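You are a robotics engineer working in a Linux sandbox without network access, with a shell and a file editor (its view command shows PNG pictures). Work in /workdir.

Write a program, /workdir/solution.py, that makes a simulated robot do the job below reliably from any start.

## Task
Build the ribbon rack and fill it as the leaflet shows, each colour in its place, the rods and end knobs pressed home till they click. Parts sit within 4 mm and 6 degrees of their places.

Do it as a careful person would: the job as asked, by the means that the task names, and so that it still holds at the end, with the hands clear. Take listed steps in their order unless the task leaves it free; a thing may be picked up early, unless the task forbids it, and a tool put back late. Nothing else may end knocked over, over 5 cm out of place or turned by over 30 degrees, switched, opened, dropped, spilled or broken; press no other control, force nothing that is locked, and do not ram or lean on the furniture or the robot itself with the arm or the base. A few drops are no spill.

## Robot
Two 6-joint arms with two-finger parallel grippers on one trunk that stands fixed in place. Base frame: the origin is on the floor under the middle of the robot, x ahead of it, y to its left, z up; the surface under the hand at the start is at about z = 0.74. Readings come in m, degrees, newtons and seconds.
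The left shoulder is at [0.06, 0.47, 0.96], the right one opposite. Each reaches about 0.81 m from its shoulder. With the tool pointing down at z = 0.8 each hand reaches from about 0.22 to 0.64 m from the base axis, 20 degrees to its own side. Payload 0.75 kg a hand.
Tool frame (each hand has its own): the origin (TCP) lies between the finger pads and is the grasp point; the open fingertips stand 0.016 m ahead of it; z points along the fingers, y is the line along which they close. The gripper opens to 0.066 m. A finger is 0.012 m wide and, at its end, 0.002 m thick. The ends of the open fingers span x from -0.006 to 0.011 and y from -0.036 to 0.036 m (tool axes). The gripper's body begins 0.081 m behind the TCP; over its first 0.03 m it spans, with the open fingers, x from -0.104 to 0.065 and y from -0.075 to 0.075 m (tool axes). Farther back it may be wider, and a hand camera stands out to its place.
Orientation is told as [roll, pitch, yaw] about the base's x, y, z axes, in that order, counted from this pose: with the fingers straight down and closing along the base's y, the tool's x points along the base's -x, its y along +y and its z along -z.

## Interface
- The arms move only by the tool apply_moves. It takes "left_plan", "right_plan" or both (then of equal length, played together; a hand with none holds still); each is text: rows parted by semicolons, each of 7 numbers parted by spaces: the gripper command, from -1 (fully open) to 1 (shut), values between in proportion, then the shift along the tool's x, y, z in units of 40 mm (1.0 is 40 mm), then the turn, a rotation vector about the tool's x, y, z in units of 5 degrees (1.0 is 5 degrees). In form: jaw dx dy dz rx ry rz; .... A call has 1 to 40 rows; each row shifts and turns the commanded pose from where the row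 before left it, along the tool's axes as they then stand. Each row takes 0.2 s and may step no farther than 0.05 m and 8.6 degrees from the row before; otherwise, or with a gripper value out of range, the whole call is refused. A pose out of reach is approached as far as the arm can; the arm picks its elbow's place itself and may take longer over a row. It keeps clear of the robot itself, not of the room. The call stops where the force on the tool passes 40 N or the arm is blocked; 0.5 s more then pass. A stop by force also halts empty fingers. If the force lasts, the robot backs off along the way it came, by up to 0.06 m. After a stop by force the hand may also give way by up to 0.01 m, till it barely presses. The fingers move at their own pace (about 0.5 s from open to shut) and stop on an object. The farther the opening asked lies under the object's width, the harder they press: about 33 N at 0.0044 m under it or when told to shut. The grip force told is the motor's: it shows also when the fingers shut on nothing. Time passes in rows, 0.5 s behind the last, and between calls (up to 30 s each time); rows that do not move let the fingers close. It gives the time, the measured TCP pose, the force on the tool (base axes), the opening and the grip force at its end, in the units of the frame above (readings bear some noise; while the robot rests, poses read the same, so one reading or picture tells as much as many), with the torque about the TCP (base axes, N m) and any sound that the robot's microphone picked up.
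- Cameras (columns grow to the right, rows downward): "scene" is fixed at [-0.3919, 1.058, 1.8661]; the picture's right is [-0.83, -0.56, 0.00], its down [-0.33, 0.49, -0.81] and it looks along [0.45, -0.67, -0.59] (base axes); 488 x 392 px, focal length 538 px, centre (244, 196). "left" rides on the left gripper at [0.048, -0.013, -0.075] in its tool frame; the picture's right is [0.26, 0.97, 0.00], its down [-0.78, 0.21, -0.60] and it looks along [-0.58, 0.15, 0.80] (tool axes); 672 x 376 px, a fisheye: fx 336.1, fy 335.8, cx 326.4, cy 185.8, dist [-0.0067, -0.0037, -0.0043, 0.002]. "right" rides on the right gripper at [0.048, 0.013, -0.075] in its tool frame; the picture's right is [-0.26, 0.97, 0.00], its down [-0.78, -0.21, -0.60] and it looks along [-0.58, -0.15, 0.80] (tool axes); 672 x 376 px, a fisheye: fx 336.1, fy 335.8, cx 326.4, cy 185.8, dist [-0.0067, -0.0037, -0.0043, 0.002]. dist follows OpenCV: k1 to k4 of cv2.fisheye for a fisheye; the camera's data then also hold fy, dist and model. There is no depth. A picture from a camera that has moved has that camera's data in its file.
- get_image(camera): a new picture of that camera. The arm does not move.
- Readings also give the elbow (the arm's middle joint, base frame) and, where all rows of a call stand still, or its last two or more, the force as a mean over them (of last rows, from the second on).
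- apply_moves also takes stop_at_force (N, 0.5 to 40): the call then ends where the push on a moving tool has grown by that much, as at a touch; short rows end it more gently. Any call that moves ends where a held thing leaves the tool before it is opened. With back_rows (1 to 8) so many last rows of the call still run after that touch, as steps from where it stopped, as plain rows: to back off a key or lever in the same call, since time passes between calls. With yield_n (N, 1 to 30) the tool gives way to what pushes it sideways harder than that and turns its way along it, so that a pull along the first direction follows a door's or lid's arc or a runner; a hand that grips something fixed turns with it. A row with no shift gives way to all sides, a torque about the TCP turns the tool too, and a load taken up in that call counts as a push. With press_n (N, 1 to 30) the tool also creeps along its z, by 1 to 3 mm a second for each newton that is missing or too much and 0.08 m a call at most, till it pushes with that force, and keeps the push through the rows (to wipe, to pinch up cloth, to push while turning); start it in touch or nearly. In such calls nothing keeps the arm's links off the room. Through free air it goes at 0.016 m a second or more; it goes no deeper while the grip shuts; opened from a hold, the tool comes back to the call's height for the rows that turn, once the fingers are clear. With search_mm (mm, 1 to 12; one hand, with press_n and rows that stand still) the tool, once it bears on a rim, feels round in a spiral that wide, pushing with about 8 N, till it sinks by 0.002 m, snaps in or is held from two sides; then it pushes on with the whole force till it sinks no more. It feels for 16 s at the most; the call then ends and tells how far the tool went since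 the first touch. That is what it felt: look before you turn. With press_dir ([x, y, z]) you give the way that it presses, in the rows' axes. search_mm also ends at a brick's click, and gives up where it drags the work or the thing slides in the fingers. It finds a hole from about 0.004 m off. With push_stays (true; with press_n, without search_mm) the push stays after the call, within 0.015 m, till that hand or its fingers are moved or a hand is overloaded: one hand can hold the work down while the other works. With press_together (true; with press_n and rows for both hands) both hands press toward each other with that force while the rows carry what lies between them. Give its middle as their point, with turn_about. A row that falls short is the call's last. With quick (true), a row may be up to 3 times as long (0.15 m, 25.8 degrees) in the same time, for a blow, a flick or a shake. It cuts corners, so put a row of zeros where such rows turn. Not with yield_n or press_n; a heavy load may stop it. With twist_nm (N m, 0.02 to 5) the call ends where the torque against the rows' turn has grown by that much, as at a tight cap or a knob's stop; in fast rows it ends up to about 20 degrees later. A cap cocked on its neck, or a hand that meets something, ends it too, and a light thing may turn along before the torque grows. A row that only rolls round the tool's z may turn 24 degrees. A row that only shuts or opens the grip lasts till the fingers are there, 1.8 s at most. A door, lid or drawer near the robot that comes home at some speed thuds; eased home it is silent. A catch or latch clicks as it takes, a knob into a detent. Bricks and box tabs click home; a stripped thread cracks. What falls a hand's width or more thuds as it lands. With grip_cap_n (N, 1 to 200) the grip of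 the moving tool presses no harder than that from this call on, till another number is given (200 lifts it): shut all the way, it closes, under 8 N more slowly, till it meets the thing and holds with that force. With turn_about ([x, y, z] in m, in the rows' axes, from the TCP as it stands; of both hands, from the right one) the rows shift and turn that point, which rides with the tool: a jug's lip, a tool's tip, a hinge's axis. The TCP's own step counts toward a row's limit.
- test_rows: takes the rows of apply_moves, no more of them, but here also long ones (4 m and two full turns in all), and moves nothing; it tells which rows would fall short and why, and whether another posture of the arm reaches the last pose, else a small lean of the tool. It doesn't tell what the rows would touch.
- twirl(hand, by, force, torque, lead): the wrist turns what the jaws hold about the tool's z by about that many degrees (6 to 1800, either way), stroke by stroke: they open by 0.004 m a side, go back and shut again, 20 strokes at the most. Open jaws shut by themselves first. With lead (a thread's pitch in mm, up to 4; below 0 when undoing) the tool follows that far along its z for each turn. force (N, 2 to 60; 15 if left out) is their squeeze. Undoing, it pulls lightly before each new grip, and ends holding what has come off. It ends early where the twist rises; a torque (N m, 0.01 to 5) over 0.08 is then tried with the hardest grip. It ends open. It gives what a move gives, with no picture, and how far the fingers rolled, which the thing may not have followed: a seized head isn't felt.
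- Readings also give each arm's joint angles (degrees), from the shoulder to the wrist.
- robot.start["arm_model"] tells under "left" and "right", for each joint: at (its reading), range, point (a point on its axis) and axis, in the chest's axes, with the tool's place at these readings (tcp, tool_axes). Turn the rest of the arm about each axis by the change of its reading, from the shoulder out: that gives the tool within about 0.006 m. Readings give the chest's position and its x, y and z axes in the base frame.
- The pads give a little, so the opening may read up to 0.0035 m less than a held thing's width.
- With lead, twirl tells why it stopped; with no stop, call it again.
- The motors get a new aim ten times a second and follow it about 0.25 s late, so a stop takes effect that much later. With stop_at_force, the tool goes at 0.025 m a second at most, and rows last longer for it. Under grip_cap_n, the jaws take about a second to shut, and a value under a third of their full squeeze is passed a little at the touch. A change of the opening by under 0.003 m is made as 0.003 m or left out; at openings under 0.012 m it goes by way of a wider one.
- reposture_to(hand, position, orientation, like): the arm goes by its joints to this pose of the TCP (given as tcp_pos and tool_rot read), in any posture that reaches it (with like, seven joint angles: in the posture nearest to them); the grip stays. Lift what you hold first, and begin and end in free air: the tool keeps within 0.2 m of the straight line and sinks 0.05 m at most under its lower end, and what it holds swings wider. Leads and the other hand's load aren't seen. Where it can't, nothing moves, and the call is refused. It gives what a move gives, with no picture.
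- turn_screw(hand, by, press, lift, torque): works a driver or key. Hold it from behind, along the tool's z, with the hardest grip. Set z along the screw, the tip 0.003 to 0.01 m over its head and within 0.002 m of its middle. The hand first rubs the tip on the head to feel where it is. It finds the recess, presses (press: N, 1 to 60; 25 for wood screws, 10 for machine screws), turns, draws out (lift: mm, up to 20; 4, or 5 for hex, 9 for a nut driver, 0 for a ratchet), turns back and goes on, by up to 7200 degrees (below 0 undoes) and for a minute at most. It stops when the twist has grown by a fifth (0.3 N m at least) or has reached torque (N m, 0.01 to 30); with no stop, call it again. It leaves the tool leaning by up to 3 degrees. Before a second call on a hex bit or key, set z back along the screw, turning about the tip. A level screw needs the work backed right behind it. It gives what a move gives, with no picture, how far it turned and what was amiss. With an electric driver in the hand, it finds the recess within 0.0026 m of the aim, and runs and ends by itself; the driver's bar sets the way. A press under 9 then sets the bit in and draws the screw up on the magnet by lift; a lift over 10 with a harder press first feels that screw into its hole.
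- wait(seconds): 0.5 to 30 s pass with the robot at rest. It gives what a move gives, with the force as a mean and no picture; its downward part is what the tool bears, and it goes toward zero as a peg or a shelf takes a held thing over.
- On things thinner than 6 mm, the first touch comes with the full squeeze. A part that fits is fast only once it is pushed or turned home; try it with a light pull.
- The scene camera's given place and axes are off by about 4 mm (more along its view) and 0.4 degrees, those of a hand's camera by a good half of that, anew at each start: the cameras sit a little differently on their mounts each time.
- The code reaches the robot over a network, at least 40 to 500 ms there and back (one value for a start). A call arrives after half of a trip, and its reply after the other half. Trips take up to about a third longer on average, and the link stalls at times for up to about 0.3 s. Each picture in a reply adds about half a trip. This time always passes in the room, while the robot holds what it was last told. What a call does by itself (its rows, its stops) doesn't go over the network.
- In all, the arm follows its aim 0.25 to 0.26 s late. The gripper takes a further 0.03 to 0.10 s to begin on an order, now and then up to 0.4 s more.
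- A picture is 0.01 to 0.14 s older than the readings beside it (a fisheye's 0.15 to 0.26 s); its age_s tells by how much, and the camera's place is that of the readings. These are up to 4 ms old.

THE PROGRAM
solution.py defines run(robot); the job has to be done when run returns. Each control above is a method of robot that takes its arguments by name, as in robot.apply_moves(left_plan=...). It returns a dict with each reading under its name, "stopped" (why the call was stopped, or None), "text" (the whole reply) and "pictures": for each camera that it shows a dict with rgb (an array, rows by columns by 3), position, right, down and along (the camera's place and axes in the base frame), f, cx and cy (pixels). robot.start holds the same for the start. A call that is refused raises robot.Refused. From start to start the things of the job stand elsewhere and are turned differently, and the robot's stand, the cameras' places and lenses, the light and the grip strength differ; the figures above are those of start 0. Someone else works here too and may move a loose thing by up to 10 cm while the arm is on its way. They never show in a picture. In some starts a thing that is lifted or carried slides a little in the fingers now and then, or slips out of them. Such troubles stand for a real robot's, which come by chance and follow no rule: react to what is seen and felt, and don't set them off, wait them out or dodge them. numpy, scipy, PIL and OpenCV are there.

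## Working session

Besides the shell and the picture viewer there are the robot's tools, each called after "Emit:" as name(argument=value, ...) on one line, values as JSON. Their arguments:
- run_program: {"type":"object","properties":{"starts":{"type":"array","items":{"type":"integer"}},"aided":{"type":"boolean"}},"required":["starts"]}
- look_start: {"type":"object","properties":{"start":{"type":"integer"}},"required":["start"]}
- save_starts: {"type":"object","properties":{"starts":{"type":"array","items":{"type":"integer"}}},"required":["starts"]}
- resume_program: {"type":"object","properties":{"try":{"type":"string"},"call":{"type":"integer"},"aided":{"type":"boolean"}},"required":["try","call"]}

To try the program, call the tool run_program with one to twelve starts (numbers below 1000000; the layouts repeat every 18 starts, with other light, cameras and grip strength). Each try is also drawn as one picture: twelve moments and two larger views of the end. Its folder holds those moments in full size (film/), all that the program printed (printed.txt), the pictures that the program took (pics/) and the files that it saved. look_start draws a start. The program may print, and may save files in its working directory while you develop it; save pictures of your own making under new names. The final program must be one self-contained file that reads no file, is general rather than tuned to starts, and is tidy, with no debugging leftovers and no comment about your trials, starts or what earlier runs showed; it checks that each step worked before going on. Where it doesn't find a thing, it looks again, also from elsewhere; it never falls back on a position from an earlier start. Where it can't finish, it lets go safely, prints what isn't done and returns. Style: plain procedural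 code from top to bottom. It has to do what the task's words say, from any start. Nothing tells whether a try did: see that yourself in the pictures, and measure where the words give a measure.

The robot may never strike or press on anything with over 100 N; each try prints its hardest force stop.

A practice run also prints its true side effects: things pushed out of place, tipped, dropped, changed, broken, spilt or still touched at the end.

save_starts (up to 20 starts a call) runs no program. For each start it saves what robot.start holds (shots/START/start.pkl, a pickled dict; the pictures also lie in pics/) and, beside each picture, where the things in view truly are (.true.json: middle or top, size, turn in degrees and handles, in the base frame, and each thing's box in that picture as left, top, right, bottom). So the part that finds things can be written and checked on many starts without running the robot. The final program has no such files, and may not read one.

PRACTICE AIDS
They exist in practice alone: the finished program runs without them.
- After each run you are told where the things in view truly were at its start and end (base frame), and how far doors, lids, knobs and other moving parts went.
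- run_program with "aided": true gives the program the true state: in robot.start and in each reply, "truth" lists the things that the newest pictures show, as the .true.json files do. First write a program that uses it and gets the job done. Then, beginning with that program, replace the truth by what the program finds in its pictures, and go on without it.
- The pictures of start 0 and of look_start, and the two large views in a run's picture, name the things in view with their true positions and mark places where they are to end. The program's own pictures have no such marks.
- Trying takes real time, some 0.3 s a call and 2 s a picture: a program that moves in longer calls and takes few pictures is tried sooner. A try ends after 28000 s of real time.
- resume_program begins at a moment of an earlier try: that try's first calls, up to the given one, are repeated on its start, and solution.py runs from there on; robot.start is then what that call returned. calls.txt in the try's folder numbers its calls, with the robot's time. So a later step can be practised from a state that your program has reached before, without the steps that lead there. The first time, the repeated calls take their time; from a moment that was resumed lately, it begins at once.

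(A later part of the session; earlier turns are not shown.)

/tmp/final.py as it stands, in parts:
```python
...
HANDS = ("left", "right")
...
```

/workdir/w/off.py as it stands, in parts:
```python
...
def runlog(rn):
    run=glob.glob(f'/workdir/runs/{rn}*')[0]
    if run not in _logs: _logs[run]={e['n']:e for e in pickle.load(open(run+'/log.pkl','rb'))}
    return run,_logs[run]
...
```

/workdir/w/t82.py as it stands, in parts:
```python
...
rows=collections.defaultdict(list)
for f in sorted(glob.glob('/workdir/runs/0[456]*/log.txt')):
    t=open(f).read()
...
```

```bash
cd /workdir/runs; grep -A6 " STOP " 0[3-6]*/log.txt | grep -E "STOP|err \[" | sed -e 's/\/log.txt//' -e 's/F \[.*//' -e 's/(the readings.*//' | cut -c1-150 | awk '/STOP/{n=0} n++<3' | head -120; cd ../w; python3 - <<'E'
from off import *
run,L=runlog('064_start512')
for n in (562,563,564,565):
    e=L[n]; r=e['reply']; print(n,[(h,r[h+'_tcp_pos'],(e['aim'][h][:3,3]*1e3).round()) for h in HANDS])
print(L[563]['reply']['text'][:1500])
E
```

```text
064_start512:  #563 STOP stopped in row 2 (right hand): the force on the tool passed its limit at 40 N 
064_start512-  #564 l t1010 n1 at [510.  42. 901.] err [ 1.1 -2.  12.8 -0.6 -1.  -0.1] 
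064_start512-  #564 r t1010 n1 at [499. -87. 888.] err [ 0.1 -0.2  0.7  0.1  0.  -0. ] 
064_start523:  #547 STOP stopped in row 5 (left hand): the held thing left the tool; the commanded pose is now the measured one
064_start523-  #548 l t1175 n16 at [ 301.  360. 1033.] err [ 0.6  0.5  3.2 -0.1 -1.   0.5] 
064_start523-  #549 r t1179 n13 at [ 300. -358. 1026.] err [ 0.2  1.7 -4.2 -0.2  1.1  0. ] 
562 [('left', [0.5038, 0.0353, 0.885], array([477.,   4., 910.])), ('right', [0.5032, -0.1006, 0.8895], array([487., -71., 927.]))]
563 [('left', [0.5038, 0.0359, 0.885], array([473.,  -2., 914.])), ('right', [0.5039, -0.1011, 0.89], array([482., -68., 926.]))]
564 [('left', [0.5044, 0.0356, 0.8971], array([505.,  37., 913.])), ('right', [0.504, -0.1013, 0.8907], array([506., -99., 907.]))]
565 [('left', [0.5044, 0.0357, 0.8976], array([505.,  37., 913.])), ('right', [0.4988, -0.1201, 0.9021], array([ 499., -122.,  913.]))]
clock: 1008.4
left_tcp_pos: [0.5038, 0.0359, 0.885]
left_tool_rot: [4.3, -53.7, -84.2]
left_wrist_force: [-1.0, 1.7, -0.2]
left_wrist_torque: [-0.07, 0.01, 0.01]
left_finger_gap: 0.0
left_grip_force: 25.5
left_joint angles: [33.8, 39.6, 0.0, 80.5, 68.4, 37.9, -97.2]
left_elbow: [0.257, 0.338, 1.153]
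right_tcp_pos: [0.5039, -0.1011, 0.89]
right_tool_rot: [-41.0, -38.6, 108.9]
right_wrist_force: [-1.0, -1.3, 0.1]
right_wrist_torque: [-0.09, -0.05, -0.11]
right_finger_gap: 0.0
right_grip_force: 0.1
right_joint angles: [34.1, 27.6, 0.0, 101.9, 95.1, 16.4, -147.2]
right_elbow: [0.2189, -0.3619, 1.1981]
left joints allow a turn about the tool's z of: [70.0, -270.0]
right joints allow a turn about the tool's z of: [320.0, -30.0]
chest position: [-0.0001, -0.0001, 0.9601]
chest axes: [[1.0, 0.0, 0.0], [0.0, 1.0, 0.0], [0.0, 0.0, 1.0]]
heard: snap
stops so far: 1, the hardest at 40 N
stopped in row 2 (right hand): the force on the tool passed its limit at 40 N (the readings are from after the stop); the commanded pose is now the measured one
```

```bash
cd /workdir/w; ls -la; cat final.py; wc -l p*.py
```

```text
total 4944
drwxr-xr-x 2 agent agent    4096 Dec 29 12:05 .
drwxr-xr-x 8 agent agent    4096 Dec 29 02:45 ..
-rw-r--r-- 1 agent agent  509642 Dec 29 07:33 a.png
-rw-r--r-- 1 agent agent 1406727 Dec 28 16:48 b.png
-rw-r--r-- 1 agent agent   10315 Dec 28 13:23 ba.py
-rw-r--r-- 1 agent agent    6898 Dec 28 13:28 ba7.pkl
-rw-r--r-- 1 agent agent     777 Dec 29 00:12 build.py
-rw-r--r-- 1 agent agent 2564987 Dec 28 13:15 c.png
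-rw-r--r-- 1 agent agent    1434 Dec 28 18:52 cal1.py
-rw-r--r-- 1 agent agent    5745 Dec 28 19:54 cal2.py
-rw-r--r-- 1 agent agent     513 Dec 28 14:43 crop.py
-rw-r--r-- 1 agent agent    1821 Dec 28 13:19 dev.py
-rw-r--r-- 1 agent agent    2547 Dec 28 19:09 e2.py
-rw-r--r-- 1 agent agent    2148 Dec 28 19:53 e3.py
-rw-r--r-- 1 agent agent    2842 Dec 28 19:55 e4.py
-rw-r--r-- 1 agent agent     275 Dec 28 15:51 ed.py
-rw-r--r-- 1 agent agent    1695 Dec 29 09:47 final.py
-rw-r--r-- 1 agent agent    3369 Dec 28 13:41 fing.py
-rw-r--r-- 1 agent agent      22 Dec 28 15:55 full.py
-rw-r--r-- 1 agent agent     273 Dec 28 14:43 geo.py
-rw-r--r-- 1 agent agent    4359 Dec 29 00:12 harness.py
-rw-r--r-- 1 agent agent     638 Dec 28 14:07 j.py
-rw-r--r-- 1 agent agent     653 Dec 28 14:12 j2.py
-rw-r--r-- 1 agent agent     884 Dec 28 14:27 k.py
-rw-r--r-- 1 agent agent     983 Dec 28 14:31 k2.py
-rw-r--r-- 1 agent agent    1378 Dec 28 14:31 k3.py
-rw-r--r-- 1 agent agent    1782 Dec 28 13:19 kin.py
-rw-r--r-- 1 agent agent    1923 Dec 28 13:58 lay.py
-rw-r--r-- 1 agent agent     629 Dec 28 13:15 mont.py
-rw-r--r-- 1 agent agent    5882 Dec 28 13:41 mounts.pkl
-rw-r--r-- 1 agent agent    5249 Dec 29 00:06 off.py
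-rw-r--r-- 1 agent agent     322 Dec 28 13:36 ov.py
-rw-r--r-- 1 agent agent    4396 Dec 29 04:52 p1_geom.py
-rw-r--r-- 1 agent agent    9769 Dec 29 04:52 p2_shapes.py
-rw-r--r-- 1 agent agent   27695 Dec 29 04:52 p3_filter.py
-rw-r--r-- 1 agent agent   17422 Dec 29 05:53 p4_find.py
-rw-r--r-- 1 agent agent    8786 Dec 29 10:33 p5_move.py
-rw-r--r-- 1 agent agent    8417 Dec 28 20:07 p6_plan.py
-rw-r--r-- 1 agent agent   12512 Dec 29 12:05 p7_grasp.py
-rw-r--r-- 1 agent agent   12937 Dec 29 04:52 p8_job.py
-rw-r--r-- 1 agent agent   20567 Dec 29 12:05 p9_main.py
-rw-r--r-- 1 agent agent    1045 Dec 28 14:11 plot.py
-rw-r--r-- 1 agent agent     879 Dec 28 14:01 sh.py
-rw-r--r-- 1 agent agent     731 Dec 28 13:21 show.py
-rw-r--r-- 1 agent agent     337 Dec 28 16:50 t1.py
-rw-r--r-- 1 agent agent     362 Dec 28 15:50 t10.py
-rw-r--r-- 1 agent agent    1280 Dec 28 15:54 t11.py
-rw-r--r-- 1 agent agent     449 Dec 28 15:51 t12.py
-rw-r--r-- 1 agent agent     861 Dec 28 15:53 t13.py
-rw-r--r-- 1 agent agent     470 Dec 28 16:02 t14.py
-rw-r--r-- 1 agent agent     535 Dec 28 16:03 t15.py
-rw-r--r-- 1 agent agent     330 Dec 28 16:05 t16.py
-rw-r--r-- 1 agent agent     606 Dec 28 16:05 t17.py
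-rw-r--r-- 1 agent agent    2004 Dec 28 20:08 t18.py
-rw-r--r-- 1 agent agent     835 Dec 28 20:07 t19.py
-rw-r--r-- 1 agent agent    1120 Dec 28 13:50 t2.py
-rw-r--r-- 1 agent agent     473 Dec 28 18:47 t20.py
-rw-r--r-- 1 agent agent     689 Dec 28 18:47 t21.py
-rw-r--r-- 1 agent agent     468 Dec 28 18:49 t22.py
-rw-r--r-- 1 agent agent    1095 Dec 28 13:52 t3.py
-rw-r--r-- 1 agent agent    1261 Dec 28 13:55 t4.py
-rw-r--r-- 1 agent agent     966 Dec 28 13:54 t5.py
-rw-r--r-- 1 agent agent     639 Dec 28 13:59 t6.py
-rw-r--r-- 1 agent agent    1592 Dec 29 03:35 t61.py
-rw-r--r-- 1 agent agent    1600 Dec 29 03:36 t62.py
-rw-r--r-- 1 agent agent    1139 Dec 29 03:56 t63.py
-rw-r--r-- 1 agent agent     476 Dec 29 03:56 t64.py
-rw-r--r-- 1 agent agent     919 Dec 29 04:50 t65.py
-rw-r--r-- 1 agent agent     587 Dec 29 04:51 t66.py
-rw-r--r-- 1 agent agent     511 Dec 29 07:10 t67.py
-rw-r--r-- 1 agent agent    1117 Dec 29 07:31 t68.py
-rw-r--r-- 1 agent agent     542 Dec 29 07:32 t69.py
-rw-r--r-- 1 agent agent     511 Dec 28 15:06 t7.py
-rw-r--r-- 1 agent agent     665 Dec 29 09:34 t70.py
-rw-r--r-- 1 agent agent    1062 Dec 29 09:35 t71.py
-rw-r--r-- 1 agent agent    1316 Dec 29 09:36 t72.py
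-rw-r--r-- 1 agent agent    1346 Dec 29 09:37 t73.py
-rw-r--r-- 1 agent agent     962 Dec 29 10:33 t74.py
-rw-r--r-- 1 agent agent    1436 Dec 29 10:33 t75.py
-rw-r--r-- 1 agent agent    1239 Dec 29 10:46 t76.py
-rw-r--r-- 1 agent agent    1233 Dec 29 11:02 t77.py
-rw-r--r-- 1 agent agent     983 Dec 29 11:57 t78.py
-rw-r--r-- 1 agent agent     438 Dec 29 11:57 t79.py
-rw-r--r-- 1 agent agent     877 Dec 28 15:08 t8.py
-rw-r--r-- 1 agent agent    1710 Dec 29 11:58 t80.py
-rw-r--r-- 1 agent agent    1966 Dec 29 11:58 t81.py
-rw-r--r-- 1 agent agent     828 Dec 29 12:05 t82.py
-rw-r--r-- 1 agent agent     191 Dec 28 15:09 t9.py
-rw-r--r-- 1 agent agent    1926 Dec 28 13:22 vis0.py
-rw-r--r-- 1 agent agent    1464 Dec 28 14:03 x1.py
-rw-r--r-- 1 agent agent    1076 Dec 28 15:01 x10.py
-rw-r--r-- 1 agent agent     186 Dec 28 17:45 x11.py
-rw-r--r-- 1 agent agent     369 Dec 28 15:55 x12.py
-rw-r--r-- 1 agent agent    1329 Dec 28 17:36 x13.py
-rw-r--r-- 1 agent agent     354 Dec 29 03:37 x14.py
-rw-r--r-- 1 agent agent     207 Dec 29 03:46 x15.py
-rw-r--r-- 1 agent agent     735 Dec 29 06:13 x16.py
-rw-r--r-- 1 agent agent     224 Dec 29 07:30 x17.py
-rw-r--r-- 1 agent agent     233 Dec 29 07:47 x18.py
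-rw-r--r-- 1 agent agent    1340 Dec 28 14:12 x2.py
-rw-r--r-- 1 agent agent    1933 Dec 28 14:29 x3.py
-rw-r--r-- 1 agent agent    1388 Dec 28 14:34 x4.py
-rw-r--r-- 1 agent agent    1295 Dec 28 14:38 x5.py
-rw-r--r-- 1 agent agent    1163 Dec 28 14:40 x6.py
-rw-r--r-- 1 agent agent     786 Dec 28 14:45 x7.py
-rw-r--r-- 1 agent agent    1647 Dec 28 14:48 x8.py
-rw-r--r-- 1 agent agent    1875 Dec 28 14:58 x9.py
-rw-r--r-- 1 agent agent     977 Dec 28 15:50 z.py
"""final.py [OUT]: the program without the dev lines"""
import sys,glob,re,ast,collections
s=''.join(open(f).read() for f in sorted(glob.glob('/workdir/w/p[1-9]_*.py')))
s=re.sub(r'(?m)^ +(log|mark)\(.*\n','',s).replace('    job()\n\n\ndef job():\n','')
tree=ast.parse(s); used=collections.Counter(n.id for n in ast.walk(tree) if isinstance(n,ast.Name) and isinstance(n.ctx,ast.Load))
top=[]
for n in tree.body:
    if isinstance(n,(ast.FunctionDef,ast.ClassDef)): top.append(n.name)
    elif isinstance(n,ast.Assign): top+=[x.id for t in n.targets for x in ast.walk(t) if isinstance(x,ast.Name)]
    elif isinstance(n,(ast.Import,ast.ImportFrom)): top+=[a.asname or a.name for a in n.names]
print('unused:',[t for t in top if not used[t]],'twice:',[t for t,c in collections.Counter(top).items() if c>1])
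import builtins
for f in [n for n in tree.body if isinstance(n,ast.FunctionDef)]:
    loads={n.id for n in ast.walk(f) if isinstance(n,ast.Name) and isinstance(n.ctx,ast.Load)}
    stores={n.id for n in ast.walk(f) if isinstance(n,ast.Name) and isinstance(n.ctx,ast.Store)}|{n.arg for n in ast.walk(f) if isinstance(n,ast.arg)}
    stores|={n.name for n in ast.walk(f) if isinstance(n,(ast.ExceptHandler,ast.FunctionDef)) and n is not f and n.name}
    if stores-loads-{'_'}: print(f.name,'unused',stores-loads-{'_'})
    if loads-stores-set(top)-set(dir(builtins)): print(f.name,'UNDEFINED',loads-stores-set(top)-set(dir(builtins)))
    if stores&set(top): print(f.name,'shadows',stores&set(top))
print(s.count('\n'),'lines; longest',max(map(len,s.split('\n'))),'over 130:',sum(len(l)>130 for l in s.split('\n')))
open(sys.argv[1] if sys.argv[1:] else '/workdir/solution.py','w').write(s)
   142 p1_geom.py
   195 p2_shapes.py
   537 p3_filter.py
   330 p4_find.py
   205 p5_move.py
   166 p6_plan.py
   198 p7_grasp.py
   254 p8_job.py
   496 p9_main.py
    13 plot.py
  2536 total
```

```bash
cd /workdir/w; python3 final.py /tmp/final_try.py; cat p1_geom.py p2_shapes.py
```

```text
unused: ['run'] twice: []
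2500 lines; longest 128 over 130: 0
"""Builds the ribbon rack with two arms and their hand cameras.

Every part has a shape model. Its edges are fitted to the hand pictures, and one Kalman filter keeps the
poses of the parts together with the errors of the arms' readings. All moves aim at the filter's poses.
Lengths are in metres (in mm where a table says so), angles in degrees. Poses are 4 x 4 matrices.
"""
import cv2
import numpy as np
from scipy.linalg import block_diag
from scipy.optimize import linear_sum_assignment
from scipy.spatial import ConvexHull

MM = 0.001
DEG = np.pi / 180
X, Y, Z = np.eye(3)
HANDS = ("left", "right")
OTHER = {"left": "right", "right": "left"}
TABLE = 0.74


# ---------------------------------------------------------------- poses

def unit(v):
    return np.asarray(v, float) / (np.linalg.norm(v) + 1e-12)


def skew(v):
    return np.array([[0, -v[2], v[1]], [v[2], 0, -v[0]], [-v[1], v[0], 0]])


def rotation(vector):
    return cv2.Rodrigues(np.array(vector, float))[0]


def turn(axis, degrees):
    return rotation(unit(axis) * degrees * DEG)


def rotation_vector(R):
    sine = np.array([R[2, 1] - R[1, 2], R[0, 2] - R[2, 0], R[1, 0] - R[0, 1]]) / 2
    angle = np.arctan2(np.linalg.norm(sine), (np.trace(R) - 1) / 2)
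    return unit(sine) * angle if angle < 3 else cv2.Rodrigues(np.array(R, float))[0].ravel()


def pose(R=None, p=(0, 0, 0)):
    T = np.eye(4)
    T[:3, 3] = p
    if R is not None:
        T[:3, :3] = R
    return T


def shift(x, y, z):
    return pose(None, np.array([x, y, z]) * MM)


def moved(T, step):
    return pose(T[:3, :3], T[:3, 3] + step)


def inverse(T):
    return pose(T[:3, :3].T, -T[:3, :3].T @ T[:3, 3])


def apply(T, points):
    return np.asarray(points) @ T[:3, :3].T + T[:3, 3]


def from_twist(twist):
    return pose(rotation(twist[3:]), twist[:3])


def to_twist(T):
    return np.r_[T[:3, 3], rotation_vector(T[:3, :3])]


def adjoint(T):
    A = np.zeros((6, 6))
    A[:3, :3] = A[3:, 3:] = T[:3, :3]
    A[:3, 3:] = skew(T[:3, 3]) @ T[:3, :3]
    return A


def blend(A, B, part):
    R = A[:3, :3] @ rotation(rotation_vector(A[:3, :3].T @ B[:3, :3]) * part)
    return pose(R, A[:3, 3] + (B[:3, 3] - A[:3, 3]) * part)


def apart(A, B):
    """Distance and angle between two poses."""
    twist = to_twist(inverse(A) @ B)
    return np.linalg.norm(twist[:3]), np.linalg.norm(twist[3:]) / DEG


def heading(T):
    return np.arctan2(T[1, 0], T[0, 0]) / DEG


def wrap(degrees):
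    return (degrees + 180) % 360 - 180


# ---------------------------------------------------------------- the arms' kinematics

SIDE = {"left": -1, "right": 1}
UPPER_ARM, FOREARM, HAND_LENGTH, ARM_BEND = 0.3059, 0.3, 0.1997, 78.77
FLANGE = np.array([[0, 0, 1.0], [0, 1, 0], [-1, 0, 0]])
DOWN = np.diag([-1.0, 1, -1])


def shoulder(hand):
    return np.array([0.06, -0.47 * SIDE[hand], 0.96])


def links(hand, q):
    """The tool's pose, and a point and the axis of each joint."""
    s = SIDE[hand]
    waist = turn(Z, s * q[0])
    elbow = shoulder(hand) + waist @ turn(Y, q[1] - ARM_BEND) @ X * UPPER_ARM
    forearm = waist @ turn(Y, q[1] + q[2] - 90)
    wrist = elbow + forearm[:, 0] * FOREARM
    rolled = forearm @ turn(X, s * q[3])
    R = rolled @ turn(Y, q[4]) @ turn(X, s * q[5]) @ FLANGE
    points = np.array([shoulder(hand), shoulder(hand), elbow, wrist, wrist, wrist])
    axes = np.array([s * Z, waist[:, 1], waist[:, 1], s * forearm[:, 0], rolled[:, 1], s * R[:, 2]])
    return pose(R, wrist + R[:, 2] * HAND_LENGTH), points, axes


def joints_for(hand, T):
    """The joint angles for a tool pose, with the elbow up and the wrist bent down."""
    s = SIDE[hand]
    wrist = T[:3, 3] - T[:3, 2] * HAND_LENGTH - shoulder(hand)
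    rise = np.arcsin(wrist[2] / np.linalg.norm(wrist)) / DEG
    d = np.clip(np.linalg.norm(wrist), 0.05, UPPER_ARM + FOREARM - 1e-5)
    upper = np.arccos((UPPER_ARM ** 2 + d * d - FOREARM ** 2) / (2 * UPPER_ARM * d)) / DEG
    lower = np.arccos((FOREARM ** 2 + d * d - UPPER_ARM ** 2) / (2 * FOREARM * d)) / DEG
    waist = np.arctan2(wrist[1], wrist[0]) / DEG
    stoop = ARM_BEND - rise - upper
    bend = 90 - stoop - rise + lower
    M = (turn(Z, waist) @ turn(Y, stoop + bend - 90)).T @ T[:3, :3] @ FLANGE.T
    return np.array([s * waist, stoop, bend, s * np.arctan2(M[1, 0], -M[2, 0]) / DEG,
                     np.arccos(np.clip(M[0, 0], -1, 1)) / DEG, s * np.arctan2(M[0, 1], M[0, 2]) / DEG])


# ---------------------------------------------------------------- shapes (given in mm)
# The rack's frame lies in the middle of the base's top: x along the slot toward the upright's tall end,
# y along the rods toward the upright. Every part has these axes when it is in its place.

OUTLINE, CREASE, HOLLOW = 0, 1, 2      # an edge shows only against the background, always, or as a dark hole's rim
FAINT = 3                              # an outline in front of something of the same colour


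def edge_points(points, along, face_a, face_b, kind, spacing):
    count = len(points)
    index = np.arange(count) - count // 2
    rank = np.where(index == 0, 16, np.minimum(index & -index, 16))
    columns = [points * MM] + [np.broadcast_to(v, (count, 3)) for v in (along, face_a, face_b)]
    return np.column_stack(columns + [np.full(count, kind), rank * spacing * MM, np.zeros(count)])


def straight_edge(a, b, face_a, face_b, kind, margin=2.0):
    length = np.linalg.norm(np.subtract(b, a))
    steps = np.arange(margin, length - margin + 0.01, 1.5)
    steps += (length - margin - steps[-1]) / 2
    along = unit(np.subtract(b, a))
    return edge_points(a + steps[:, None] * along, along, face_a, face_b, kind, 1.5)


def round_edge(centre, face, radius, kind):
    count = 16 if radius < 6 else 32 if radius < 15 else 96
    angles = np.arange(count)[:, None] * 2 * np.pi / count
    across = unit(np.cross(face, [0.3, 0.5, 0.8]))
    out = across * np.cos(angles) + np.cross(face, across) * np.sin(angles)
    wall = -out if kind == HOLLOW else out
    return edge_points(centre + radius * out, np.cross(face, out), face, wall, kind, 2 * np.pi * radius / count)


def prism(outline, axis, low, high, kinds=(OUTLINE, CREASE, OUTLINE), margin=2.0):
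    """A convex outline drawn out along an axis. kinds: those of the low, high and side edges, or None."""
    outline = np.array(outline, float)
    runs = np.roll(outline, -1, 0) - outline
    normals = np.insert([unit([v, -u]) for u, v in runs], axis, 0, axis=1)
    up = np.eye(3)[axis]
    lows, highs = np.insert(outline, axis, low, axis=1), np.insert(outline, axis, high, axis=1)
    edges = []
    for i, normal in enumerate(normals):
        j = (i + 1) % len(normals)
        for kind, a, b, face in zip(kinds, (lows[i], highs[i], lows[j]), (lows[j], highs[j], highs[j]),
                                    (-up, up, normals[j])):
            if kind is not None:
                edges.append(straight_edge(a, b, normal, face, kind, margin))
    corners = np.vstack([lows, highs]) * MM
    planes = np.vstack([normals, -up, up])
    return {"corners": corners, "planes": planes, "offsets": (corners @ planes.T).max(0), "edges": edges}


def block(xs, ys, zs, kinds=(None, None, None), margin=2.0):
    return prism([(xs[0], ys[0]), (xs[1], ys[0]), (xs[1], ys[1]), (xs[0], ys[1])], 2, *zs, kinds, margin)


def drum(centre, axis, low, high, radius, rims=(None, None), sides=True):
    """A cylinder. rims: the kinds of its low and high rims, or None."""
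    centre = np.array(centre, float)
    ends = [centre + axis * low, centre + axis * high]
    edges = [round_edge(end, face, radius, kind) for end, face, kind in zip(ends, (-axis, axis), rims)
             if kind is not None]
    corners = np.vstack([round_edge(end, axis, radius, CREASE)[::1 if radius < 6 else 2 if radius < 15 else 4, :3]
                         for end in ends])
    return {"corners": corners, "start": ends[0] * MM, "axis": axis, "length": (high - low) * MM,
            "radius": radius * MM, "sides": sides, "edges": edges}


def hull(corners):
    """The convex body round some corners."""
    corners = np.array(corners, float) * MM
    planes = np.unique(ConvexHull(corners).equations.round(6), axis=0)
    return {"corners": corners, "planes": planes[:, :3], "offsets": -planes[:, 3], "edges": []}


def shape(colour, solids, marks=(), rounding=0):
    """marks: edges that belong to no solid; rounding: the radius of the first solid's edges."""
    for solid in solids:
        solid["centre"] = (solid["corners"].min(0) + solid["corners"].max(0)) / 2
        solid["reach"] = np.linalg.norm(solid["corners"] - solid["centre"], axis=1).max() * 1.02
    for rows in solids[0]["edges"]:
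        rows[:, 14] = rounding * MM
    edges = [rows for solid in solids for rows in solid["edges"]] + list(marks)
    return {"colour": colour, "solids": solids, "edges": np.vstack(edges + [np.zeros((0, 15))])}


SLOT_X, SLOT_Y, SLOT_HALF = 15.4, 74.75, 9.1
BASE_SIZE, FEET = (120, 110, 28), 2.5
BAR_X, BAR_Y, BAR_LEGS = -105.0, -9.9, 50.0
BAR_SHOULDER, BAR_FOOT = 21.0, 33.0
UPRIGHT_HALF, TENON = 8.85, 22.3
ROD_HOLES = [(-72.0, 42.0), (0.0, 76.9), (72.0, 111.7)]
ROD_ENDS = [111.0, 92.7, 74.3]
PEG, COLLAR, TIP = 12.0, 7.5, 9.8
SPOOL_WIDTH, SPOOL_RADIUS = 18.0, 28.0
KNOB_HALF, KNOB_RADIUS = 9.0, 12.95


def base_shape():
    x, y, height = BASE_SIZE
    rim = np.array([(-45.9, 64.7, 0), (74.0, 64.7, 0), (74.0, 84.6, 0), (-45.9, 84.6, 0)])
    marks = [straight_edge(rim[i], rim[(i + 1) % 4], Z, wall, HOLLOW) for i, wall in enumerate((Y, -X, -Y, X))]
    marks += [round_edge([BAR_X, BAR_Y + s * BAR_LEGS, -0.5], Z, 3.2, HOLLOW) for s in (-1, 1)]
    return shape("beech", [block((-x, x), (-y, y), (FEET - height, 0), (OUTLINE, CREASE, None), 6)], marks)


def upright_shape():
    plate = prism([(-99.7, 0), (99.7, 0), (99.7, 141.2), (50.7, 141.2), (-99.7, 69.6)], 1, -UPRIGHT_HALF, UPRIGHT_HALF,
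                  (CREASE, CREASE, OUTLINE))
    plate["edges"] = [rows[(rows[:, 2] > 0) | (abs(rows[:, 0]) > 61 * MM)] for rows in plate["edges"]]
    tenon = block((-59.8, 59.8), (-UPRIGHT_HALF, UPRIGHT_HALF), (-TENON, 0), (OUTLINE, None, OUTLINE))
    holes = [round_edge([x, -UPRIGHT_HALF, z], -Y, 5.0, HOLLOW) for x, z in ROD_HOLES]
    return shape("walnut", [plate, tenon], holes)


def rod_shape(end):
    return shape("beech", [drum((0, 0, 0), Y, 0, PEG, 5.0, (None, OUTLINE)),
                           drum((0, 0, 0), Y, -COLLAR, 0, 10.95, (CREASE, CREASE)),
                           drum((0, 0, 0), Y, TIP - end, -COLLAR, 6.0, (OUTLINE, None)),
                           drum((0, 0, 0), Y, -end, TIP - end, 3.95, (CREASE, None))])


def knob_shape():
    return shape("walnut", [drum((0, 0, 0), Y, -KNOB_HALF, KNOB_HALF, KNOB_RADIUS, (OUTLINE, OUTLINE))],
                 [round_edge([0, KNOB_HALF, 0], Y, 4.15, HOLLOW)], 2.1)


def spool_shape(colour):
    half = SPOOL_WIDTH / 2
    return shape(colour, [drum((0, 0, 0), Y, -half, half, SPOOL_RADIUS, (CREASE, CREASE), False)],
                 [round_edge([0, s * half, 0], s * Y, 7.9, HOLLOW) for s in (-1, 1)])


def bar_shape():
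    beam = block((-6.9, 6.9), (-63.8, 63.8), (-7.1, 7.1), (OUTLINE, OUTLINE, OUTLINE), 3)
    legs = [drum((0, s * BAR_LEGS, 0), Z, -BAR_SHOULDER, -7, 5.9, (OUTLINE, None)) for s in (-1, 1)]
    pegs = [drum((0, s * BAR_LEGS, 0), Z, 0.5 - BAR_FOOT, -BAR_SHOULDER, 2.9, (OUTLINE, None)) for s in (-1, 1)]
    return shape("walnut", [beam] + legs + pegs, rounding=2.8)


ROD_HOMES = [(119.7 - 52.1 * k, -66.3, 22.3) for k in range(3)]
KNOB_HOMES = [(-45.3, -75.9 - 55.2 * k, 19.4) for k in range(3)]
BAR_HOME = (-112.3, -121.3, 41.0)


def mat_shape():
    cradles = [block((x - 10.5, x + 10.5), (y - s - 3.5, y - s + 3.5), (6, 20))
               for (x, y, _), end in zip(ROD_HOMES, ROD_ENDS) for s in (17, end - 19)]
    cradles += [block((x - 14, x + 14), (y - 7, y + 7), (6, 10)) for x, y, _ in KNOB_HOMES]
    cradles += [block((-56, 56), (y - 5, y + 5), (6, 24.5)) for y in (-15.5, 15.5)]
    cradles += [block((-127, -99), (-184, -58), (6, 18.5))]
    return shape("felt", [block((-150, 150), (-221.5, 28.5), (0, 6), (None, OUTLINE, None), 4)] + cradles)


def tray_shape():
    rails = [block((x + s * 23 - 3.5, x + s * 23 + 3.5), (-112, 112), (6, 13)) for x in (-98, 0, 98) for s in (-1, 1)]
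    return shape("plywood", [block((-150, 150), (-120, 120), (1.1, 6), (OUTLINE, OUTLINE, None), 4)] + rails)


def stand_shape():
    """The room that the leaflet's stand takes, from the middle between the mat and the tray."""
    return shape(None, [hull([(x, y, z) for x, z in ((165, 0), (400, 0), (400, 330), (350, 330)) for y in (-250, 250)])])


def slab_shape():
    """The slab on which the robot's arms stand."""
    return shape(None, [block((-250, 185), (-600, 600), (770, 831))])


FINGER_OUTLINE = [[(9.5, 0, 15.7), (-1.4, 0, 15.7), (-11.7, 2.9, -12), (-23.3, 6.1, -45)],
                  [(8.4, 2.4, 15.5), (13.1, 12.5, -8), (18.6, 24.1, -35)]]
FINGER_BODY = [[(9.5, 0, 15.7), (-1.4, 0, 15.7), (8.4, 2.4, 15.7), (-1, 2.4, 15.7), (13.1, 12.5, -8), (-10, 12.5, -8),
                (19.5, 25, -37), (-21, 25, -37), (19.5, 5, -37), (-21, 5, -37)],
               [(x, y, z) for x, z in ((19.5, -37), (26.5, -43), (28, -52), (22, -85), (-25, -85), (-31, -50),
                                       (-21, -37)) for y in (5.5, 28)]]


def finger_shape(side, outlined):
    """A finger with its inner face at y = 0; outlined: with the edges that the hand's own camera sees."""
    mirror = np.array([1, side, 1])
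    marks = []
    for outline in FINGER_OUTLINE if outlined else []:
        outline = np.array(outline) * mirror
        for a, b in zip(outline, outline[1:]):
            out = np.cross(b - a, a - [48, 0, -75])
            out = unit(out) * np.sign(out @ (a - mirror * [5, 6, -10]))
            marks.append(straight_edge(a, b, out, out, CREASE))
    return shape("finger", [hull(np.array(corners) * mirror) for corners in FINGER_BODY], marks)


def hand_shape():
    return shape("finger", [block((-40, 30), (-75, 75), (-125, -81)), block((-110, -30), (-24, 24), (-135, -81)),
                            block((25, 65), (-25, 25), (-100, -72)), drum((0, 0, 0), Z, -230, -125, 36, sides=False)])
```

```bash
cd /workdir/w; cat p5_move.py p6_plan.py
```

```text
# ---------------------------------------------------------------- moving
# A joint rests short of its command: it sags under the arm's weight, and friction holds it within a band.
# A second filter follows the commanded pose, the sags and the bands, and the commands lead by that lag.

LAG = np.array([-2.6, -1.5, -1.0, -1.0, 0.15, 1.04, 0.43, 0.16, 0.21, 0.13])     # four sags a metre, six bands
LAG_SPREAD = np.array([0.35, 0.5, 2.0, 2.0, 0.03, 0.12, 0.07, 0.04, 0.04, 0.04])
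AIM_NOISE = spread(0.55, 0.15)
STIFFNESS = np.array([2.8, 4.2, 4.0, 1.15, 2.7, 0.23])                           # N m a degree
OPEN = 66 * MM


class Trouble(Exception):
    """A step has not worked."""


def start_arms(robot):
    start_filter(robot.start)
    world.update(robot=robot, reply=robot.start)
    for hand, arm in arms.items():
        arm.update(opening=OPEN, ways=np.zeros(6), lag=LAG, weight=0, push=np.zeros(6), sighted=False,
                   lag_cov=np.diag(np.r_[np.zeros(6), LAG_SPREAD] ** 2))
        reset_aim(hand, resting_aim(hand), 0.7)


def joint_twists(hand, q):
    """The tool's twist in the room for a degree of each joint."""
    _, points, axes = links(hand, q)
    return np.column_stack([np.cross(points, axes), axes]).T * DEG


def lag_slopes(hand, q, ways):
    T, points, axes = links(hand, q)
    lever = np.einsum("ij,ij->i", np.cross(Z, T[:3, 3] - T[:3, 2] * 0.1 - points), axes)
    return np.hstack([np.diag(lever)[:, 1:5], np.diag(ways * [1, 0.2 + 1.8 * lever[1], 1, 1, 1, 1])])


def lag(hand, q, ways):
    """By how many degrees the commands lie ahead of the joints."""
    arm = arms[hand]
    T = links(hand, q)[0]
    force = arm["push"][:3] + Z * arm["weight"]
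    wrench = np.r_[force, np.cross(T[:3, 3], force) + arm["push"][3:]]
    return lag_slopes(hand, q, ways) @ arm["lag"] + wrench @ joint_twists(hand, q) / DEG / STIFFNESS


def push_with(hand, force=(0, 0, 0), point=(0, 0, 0), torque=(0, 0, 0)):
    """From now on the commands lead by as much as a hand needs for a force at a point of the room and a torque."""
    arms[hand]["push"] = np.r_[force, np.cross(point - where(hand)[:3, 3], force) + torque]


def resting_aim(hand):
    """The command that keeps an arm where it is."""
    q = joints_for(hand, arms[hand]["read"])
    return links(hand, q + lag(hand, q, np.zeros(6)))[0]


def reset_aim(hand, T, share):
    """Takes T for the commanded pose, give or take a share of the bands and sags."""
    arm = arms[hand]
    q = joints_for(hand, T)
    A = joint_twists(hand, q) * share * (arm["lag"][4:] + 0.4)
    arm.update(aim=T, lag_cov=block_diag(A @ A.T, arm["lag_cov"][6:, 6:]))


def learn_lag(hand, before):
    """Corrects the lags by the joints that have clearly moved the way they were led."""
    arm = arms[hand]
    q = joints_for(hand, arm["read"])
    ahead = joints_for(hand, arm["aim"]) - q - lag(hand, q, np.zeros(6))
    beyond = abs(ahead) > lag(hand, q, np.ones(6)) - lag(hand, q, np.zeros(6)) + 0.2
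    led = (arm["ways"] != 0) & ((abs(q - before) > 0.4) | arm["far"])
    arm["ways"], led = np.where(beyond & ~led, np.sign(ahead), arm["ways"]), led | beyond
    if not led.any():
        return
    to_joints = np.linalg.inv(joint_twists(hand, q))
    A = np.hstack([-to_joints, lag_slopes(hand, q, arm["ways"])])[led]
    noise = to_joints @ adjoint(arm["read"])
    noise = (noise @ AIM_NOISE @ noise.T + np.eye(6) * 0.06 ** 2)[np.ix_(led, led)]
    cov = arm["lag_cov"] + np.diag(np.r_[np.zeros(6), LAG_SPREAD * 0.06] ** 2)
    A0 = adjoint(arm["read"])
    cov[:6, :6] += A0 @ spread(0.1, 0.02) @ A0.T
    miss = (joints_for(hand, arm["aim"]) - q - lag(hand, q, arm["ways"]))[led]
    if miss @ np.linalg.solve(A @ cov @ A.T + noise, miss) > 30:
        cov[:6, :6] += A0 @ spread(2, 0.4) @ A0.T
    gain = cov @ A.T @ np.linalg.inv(A @ cov @ A.T + noise)
    change = gain @ miss
    arm.update(aim=from_twist(change[:6]) @ arm["aim"], lag=arm["lag"] + change[6:], lag_cov=cov - gain @ A @ cov)


def reading_for(hand, T):
    """What the readings say when the tool is truly at T."""
    distance, angle = apart(where(hand), T)
    T = T @ from_twist(-to_twist(things[hand]["pose"]) * np.exp(-(distance + angle * 0.003) / 0.06))
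    read = T
    for _ in range(3):
        read = read @ inverse(true_tool(hand, read)[0]) @ T
    return read


def line(A, B, step=30, twist=5):
    """Poses on the straight way from A to B, one for each row; step in mm, twist in degrees."""
    distance, angle = apart(A, B)
    count = int(max(distance / (step * MM), angle / twist)) + 1
    return [blend(A, B, (k + 1) / count) for k in range(count)]


def sweep(hand, A, B):
    """Poses on the way from A to B by the joints."""
    a, b = joints_for(hand, A), joints_for(hand, B)
    poses = [links(hand, a + (b - a) * part)[0] for part in np.linspace(0, 1, 7)]
    distance, angle = np.sum([apart(P, Q) for P, Q in zip(poses, poses[1:])], axis=0)
    count = int(max(distance / 0.04, angle / 7.5)) + 1
    return [links(hand, a + (b - a) * (k + 1) / count)[0] for k in range(count - 1)] + [B]


def rows_for(hand, path, opening):
    """The rows that take the tool along a path of true poses."""
    arm, rows = arms[hand], []
    reached, ways, stretch = joints_for(hand, arm["read"]), np.zeros(6), np.zeros(6)
    for T in path:
        q = joints_for(hand, reading_for(hand, T))
        step = np.where(abs(q - reached) > 0.05, q - reached, 0)
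        stretch = np.where(step * stretch < 0, step, stretch + step)
        ways, reached = np.sign(stretch), reached + step
        for aim in line(arm["aim"], links(hand, q + lag(hand, q, ways))[0], 49, 8.4):
            rows.append(np.r_[1 - 2 * opening / OPEN, to_twist(inverse(arm["aim"]) @ aim) / np.repeat([0.04, 5 * DEG], 3)])
            arm["aim"] = aim
    arm.update(ways=np.where(abs(stretch) > 0.5, ways, 0), far=abs(stretch) > 2)
    return rows


def held_by(hand):
    return next((name for name, thing in things.items() if thing["parent"] == hand and not name.startswith(hand)), None)


def listen(reply):
    sounds = " ".join(row for row in reply["text"].split("\n") if row.startswith("heard"))
    world["clicked"] = world.get("clicked") or "snap" in sounds or "click" in sounds
    return reply


def take_reply(reply):
    world["reply"] = listen(reply)
    for hand in HANDS:
        note_pose(hand, read_pose(reply, hand))
        note_gap(hand, reply[hand + "_finger_gap"])


def drive(paths, openings=None, rest=2, free=True, **options):
    """Takes the hands along their paths of true poses. free: they are not meant to touch anything."""
    plans, before = {}, {hand: joints_for(hand, arms[hand]["read"]) for hand in paths}
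    for hand, path in paths.items():
        arms[hand]["opening"] = (openings or {}).get(hand, arms[hand]["opening"])
        plans[hand] = rows_for(hand, path, arms[hand]["opening"])
    count = max(len(rows) for rows in plans.values()) + rest
    for hand, rows in plans.items():
        rows += [np.r_[1 - 2 * arms[hand]["opening"] / OPEN, np.zeros(6)]] * (count - len(rows))
    for first in range(0, count, 40):
        texts = {hand + "_plan": "; ".join(" ".join(f"{value:.6f}" for value in row) for row in rows[first:first + 40])
                 for hand, rows in plans.items()}
        take_reply(world["robot"].apply_moves(**texts, **options))
        stopped, cut_short = world["reply"]["stopped"], any("out of reach" in key for key in world["reply"])
        for hand in HANDS:
            if stopped:
                reset_aim(hand, arms[hand]["read"], 0.7)
            elif cut_short and hand in paths:
                reset_aim(hand, resting_aim(hand), 4)
            name = held_by(hand)
            if name and arms[hand]["gap"] < 5 * MM:
                things[name].update(parent=None, pose=where(name), lost=True)
                arms[hand]["weight"] = 0
                raise Trouble(f"the {name} has slipped from the fingers")
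        if stopped:
            raise Trouble(f"a move was stopped: {stopped}")
        if cut_short:
            return
    for hand in paths:
        if free:
            learn_lag(hand, before[hand])


def move(hand, T, step=30, **options):
    drive({hand: line(where(hand), T, step, min(5, step / 2))}, **options)


def grip(hand, opening, rest=3):
    drive({hand: []}, {hand: opening}, rest)


def snap(hand):
    view = make_view(hand, listen(world["robot"].get_image(camera=hand))["pictures"][hand])
    if not arms[hand]["sighted"]:
        arms[hand]["sighted"] = find_eye(view) > 0.9
    return view


def look(hand, sought=()):
    return follow([snap(hand)], sought)


def tool_pose(p, yaw=0, pitch=0):
    """A pose with the fingers down, then swung forward by pitch and turned by yaw."""
    return pose(turn(Z, yaw) @ turn(Y, -pitch) @ DOWN, p)


# ---------------------------------------------------------------- free space

def depths(solid, points):
    """About how far points, in a solid's frame, lie outside it."""
    if "planes" in solid:
        return (points @ solid["planes"].T - solid["offsets"]).max(1)
    along = (points - solid["start"]) @ solid["axis"]
    across = np.linalg.norm(points - solid["start"] - np.outer(along, solid["axis"]), axis=1)
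    return np.maximum(across - solid["radius"], np.maximum(-along, along - solid["length"]))


def skin(form):
    """Points spread over a shape's surface."""
    if "skin" not in form:
        found = []
        for solid in form["solids"]:
            cell, corners = np.clip(solid["reach"] / 6, 4 * MM, 14 * MM), solid["corners"]
            parts = np.linspace(0, 1, int(2 * solid["reach"] / cell) + 2)[:, None, None, None]
            points = np.vstack([corners, (corners[:, None] * parts + corners * (1 - parts)).reshape(-1, 3)])
            points = points[depths(solid, points) > -MM]
            found.append(points[np.unique((points / cell).round(), axis=0, return_index=True)[1]])
        form["skin"] = np.vstack(found)
    return form["skin"]


def solids_of(parts):
    """The solids of some shapes at their poses, each with the room's pose in its frame; their middles and reaches."""
    found = [(solid, inverse(T), apply(T, solid["centre"])) for form, T in parts for solid in form["solids"]]
    return found, np.array([middle for _, _, middle in found]), np.array([solid["reach"] for solid, _, _ in found])


def obstacles(hand, but=()):
    """The solids that a hand has to keep clear of."""
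    return solids_of([(thing["shape"], where(name)) for name, thing in things.items()
                      if thing["shape"] and not lost(name) and not riding(name, hand) and name not in but])


def hand_points(hand, opening, loaded=False):
    """Points of a hand and, if loaded, of what it holds, in the tool's frame."""
    points = [skin(things[hand]["shape"])]
    points += [skin(things[f"{hand} finger {side}"]["shape"]) + Y * side * opening / 2 for side in (-1, 1)]
    points += [apply(thing["pose"], skin(thing["shape"])) for name, thing in things.items()
               if loaded and thing["parent"] == hand and not name.startswith(hand)]
    return np.vstack(points)


def clearance(points, around, enough=0.03, floor=TABLE):
    """How far points of the room stay from the table and from some obstacles, up to enough."""
    solids, middles, reaches = around
    least = min(enough, points[:, 2].min() - floor)
    outside = np.maximum(np.maximum(points.min(0) - middles, middles - points.max(0)), 0)
    for k in np.flatnonzero(np.linalg.norm(outside, axis=1) < reaches + enough):
        least = min(least, depths(solids[k][0], apply(solids[k][1], points)).min())
    return least


def arm_gap(hand, T, other_tool):
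    """The distance between the middle lines of the two forearms and wrists, with the tools at these poses."""
    lines, parts = [], np.linspace(0, 1, 8)[:, None]
    for one, P in ((hand, T), (OTHER[hand], other_tool)):
        elbow, wrist = links(one, joints_for(one, P))[1][2:4]
        lines.append(np.vstack([wrist + (end - wrist) * parts for end in (elbow, apply(P, -0.08 * Z))]))
    return np.linalg.norm(lines[0][:, None] - lines[1], axis=2).min()


def raised(hand, T, height):
    """A pose lifted to a height, and drawn toward the shoulder where the arm needs that."""
    T = moved(T, Z * max(0, height - T[2, 3]))
    inward = unit((shoulder(hand) - T[:3, 3]) * [1, 1, 0])
    return next((P for P in (moved(T, inward * k * 0.01) for k in range(20)) if ease(hand, P) > 2), T)


def route(hand, T, opening):
    """The lowest path to a pose that keeps well clear of everything."""
    here, around = where(hand), obstacles(hand)
    points, best = hand_points(hand, opening, True), None
    away = []
    if not held_by(hand) and clearance(apply(here, points), around) < 6 * MM:
        away = [P for P in line(here, here @ shift(0, 0, -35), 18) if ease(hand, P) > -4]
        here = away[-1] if away else here
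    wanted = min([0.02] + [clearance(apply(P, points), around) - 2 * MM for P in (here, T)])
    gap = min([0.165] + [arm_gap(hand, P, where(OTHER[hand])) - 5 * MM for P in (here, T)])
    for height in (0, 0.86, 0.91, 0.96, 1.01, 1.06)[3 * any(map(lost, HOLDERS)):]:
        over = [raised(hand, P, height) if P[2, 3] < height else P for P in (here, T)]
        path = sweep(hand, *over)
        path = line(here, over[0], 35) * (over[0] is not here) + path + line(over[1], T, 35) * (over[1] is not T)
        checks = [blend(A, B, part) for A, B in zip([here] + path, path) for part in (0.5, 1)]
        spare = min(clearance(apply(P, points), around) - min(0.02, wanted + 0.15 * min(apart(P, here)[0], apart(P, T)[0]))
                    for P in checks)
        spare = min([spare] + [(arm_gap(hand, P, where(OTHER[hand])) - gap) / 2 for P in path])
        if best is None or spare > best[0]:
            best = spare, path
        if spare >= 0:
            break
    return away + best[1]


def travel(goals, openings=None):
    """Takes hands to their goals through free space."""
    openings = openings or {}
    drive({hand: route(hand, T, max(arms[hand]["gap"], openings.get(hand, 0))) for hand, T in goals.items()}, openings)
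    for hand, T in goals.items():
        if apart(where(hand), T)[0] > 0.03:
            raise Trouble(f"the {hand} hand has not got where it should")


def make_room(hand):
    """Takes a hand up to its own side."""
    T = tool_pose([0.3, -0.36 * SIDE[hand], 1.03], 20 * SIDE[hand], 10)
    if apart(where(hand), T)[0] > 0.03:
        travel({hand: T})


def clear_way(hand, T):
    """Takes the other hand away if it is near the way to a pose."""
    if min(arm_gap(hand, P, where(OTHER[hand])) for P in sweep(hand, where(hand), T)[1:] + [T]) < 0.2:
        make_room(OTHER[hand])


def gaze(target, distance, azimuth, slant):
    """The tool's pose at which its camera has a target in the clear part of its picture."""
    R = tool_pose(target, azimuth, slant - 27)
    return R @ pose(None, -turn(Y, -27) @ Z * distance) @ shift(-48, 0, 75)


def bearing(hand, point):
    """The direction in which a point lies from a hand's shoulder."""
    way = point - shoulder(hand)
    return np.arctan2(way[1], way[0]) / DEG


def hand_solids(hand, G, opening):
    """A hand's solids as obstacles, with its tool at G."""
    parts = [(things[hand]["shape"], G)]
    parts += [(things[f"{hand} finger {side}"]["shape"], G @ pose(None, Y * side * opening / 2)) for side in (-1, 1)]
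    return solids_of(parts)


def in_the_way(eye, target, around):
    """Whether an obstacle stands between an eye and a point, some way short of that point."""
    ray, length = unit(target - eye)[None], np.linalg.norm(target - eye) - 0.035
    return any(crosses(solid, apply(T, eye), ray @ T[:3, :3].T, np.array([length]))[0] for solid, T, _ in around[0])


def plan_gaze(hand, target, distance, azimuth, slant, other_tools=()):
    """A pose with a clear view of a target, near to the wanted one. other_tools: where the other hand will be."""
    other = OTHER[hand]
    groups = [obstacles(hand, [name for name in things if other_tools and riding(name, other)])]
    groups += [hand_solids(other, T, OPEN) for T in other_tools]
    points, best = hand_points(hand, arms[hand]["gap"], True), (0, None)
    for cost, further, swung, tilted in sorted((further / 0.5 + abs(swung) / 200 + abs(tilted) / 120, further, swung, tilted)
                                               for further in (0, 0.05, 0.11) for swung in range(-90, 91, 15)
                                               for tilted in (-30, -15, 0, 12)):
        T = gaze(target, distance + further, azimuth + swung, slant + tilted)
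        worth = min(ease(hand, T) / 15, 1) * np.exp(-cost)
        if worth > best[0]:
            worth *= min([(clearance(apply(T, points), group, 0.05) - 0.02) / 0.03 for group in groups]
                         + [(arm_gap(hand, T, P) - 0.16) / 0.05 for P in other_tools])
        if worth > best[0]:
            worth *= 0.3 if any(in_the_way(apply(T, [0.048, 0, -0.075]), target, group) for group in groups) else 1
            best = max(best, (worth, T), key=lambda option: option[0])
    if best[1] is None:
        raise Trouble(f"the {hand} hand finds no place to look from")
    return best[1]
```

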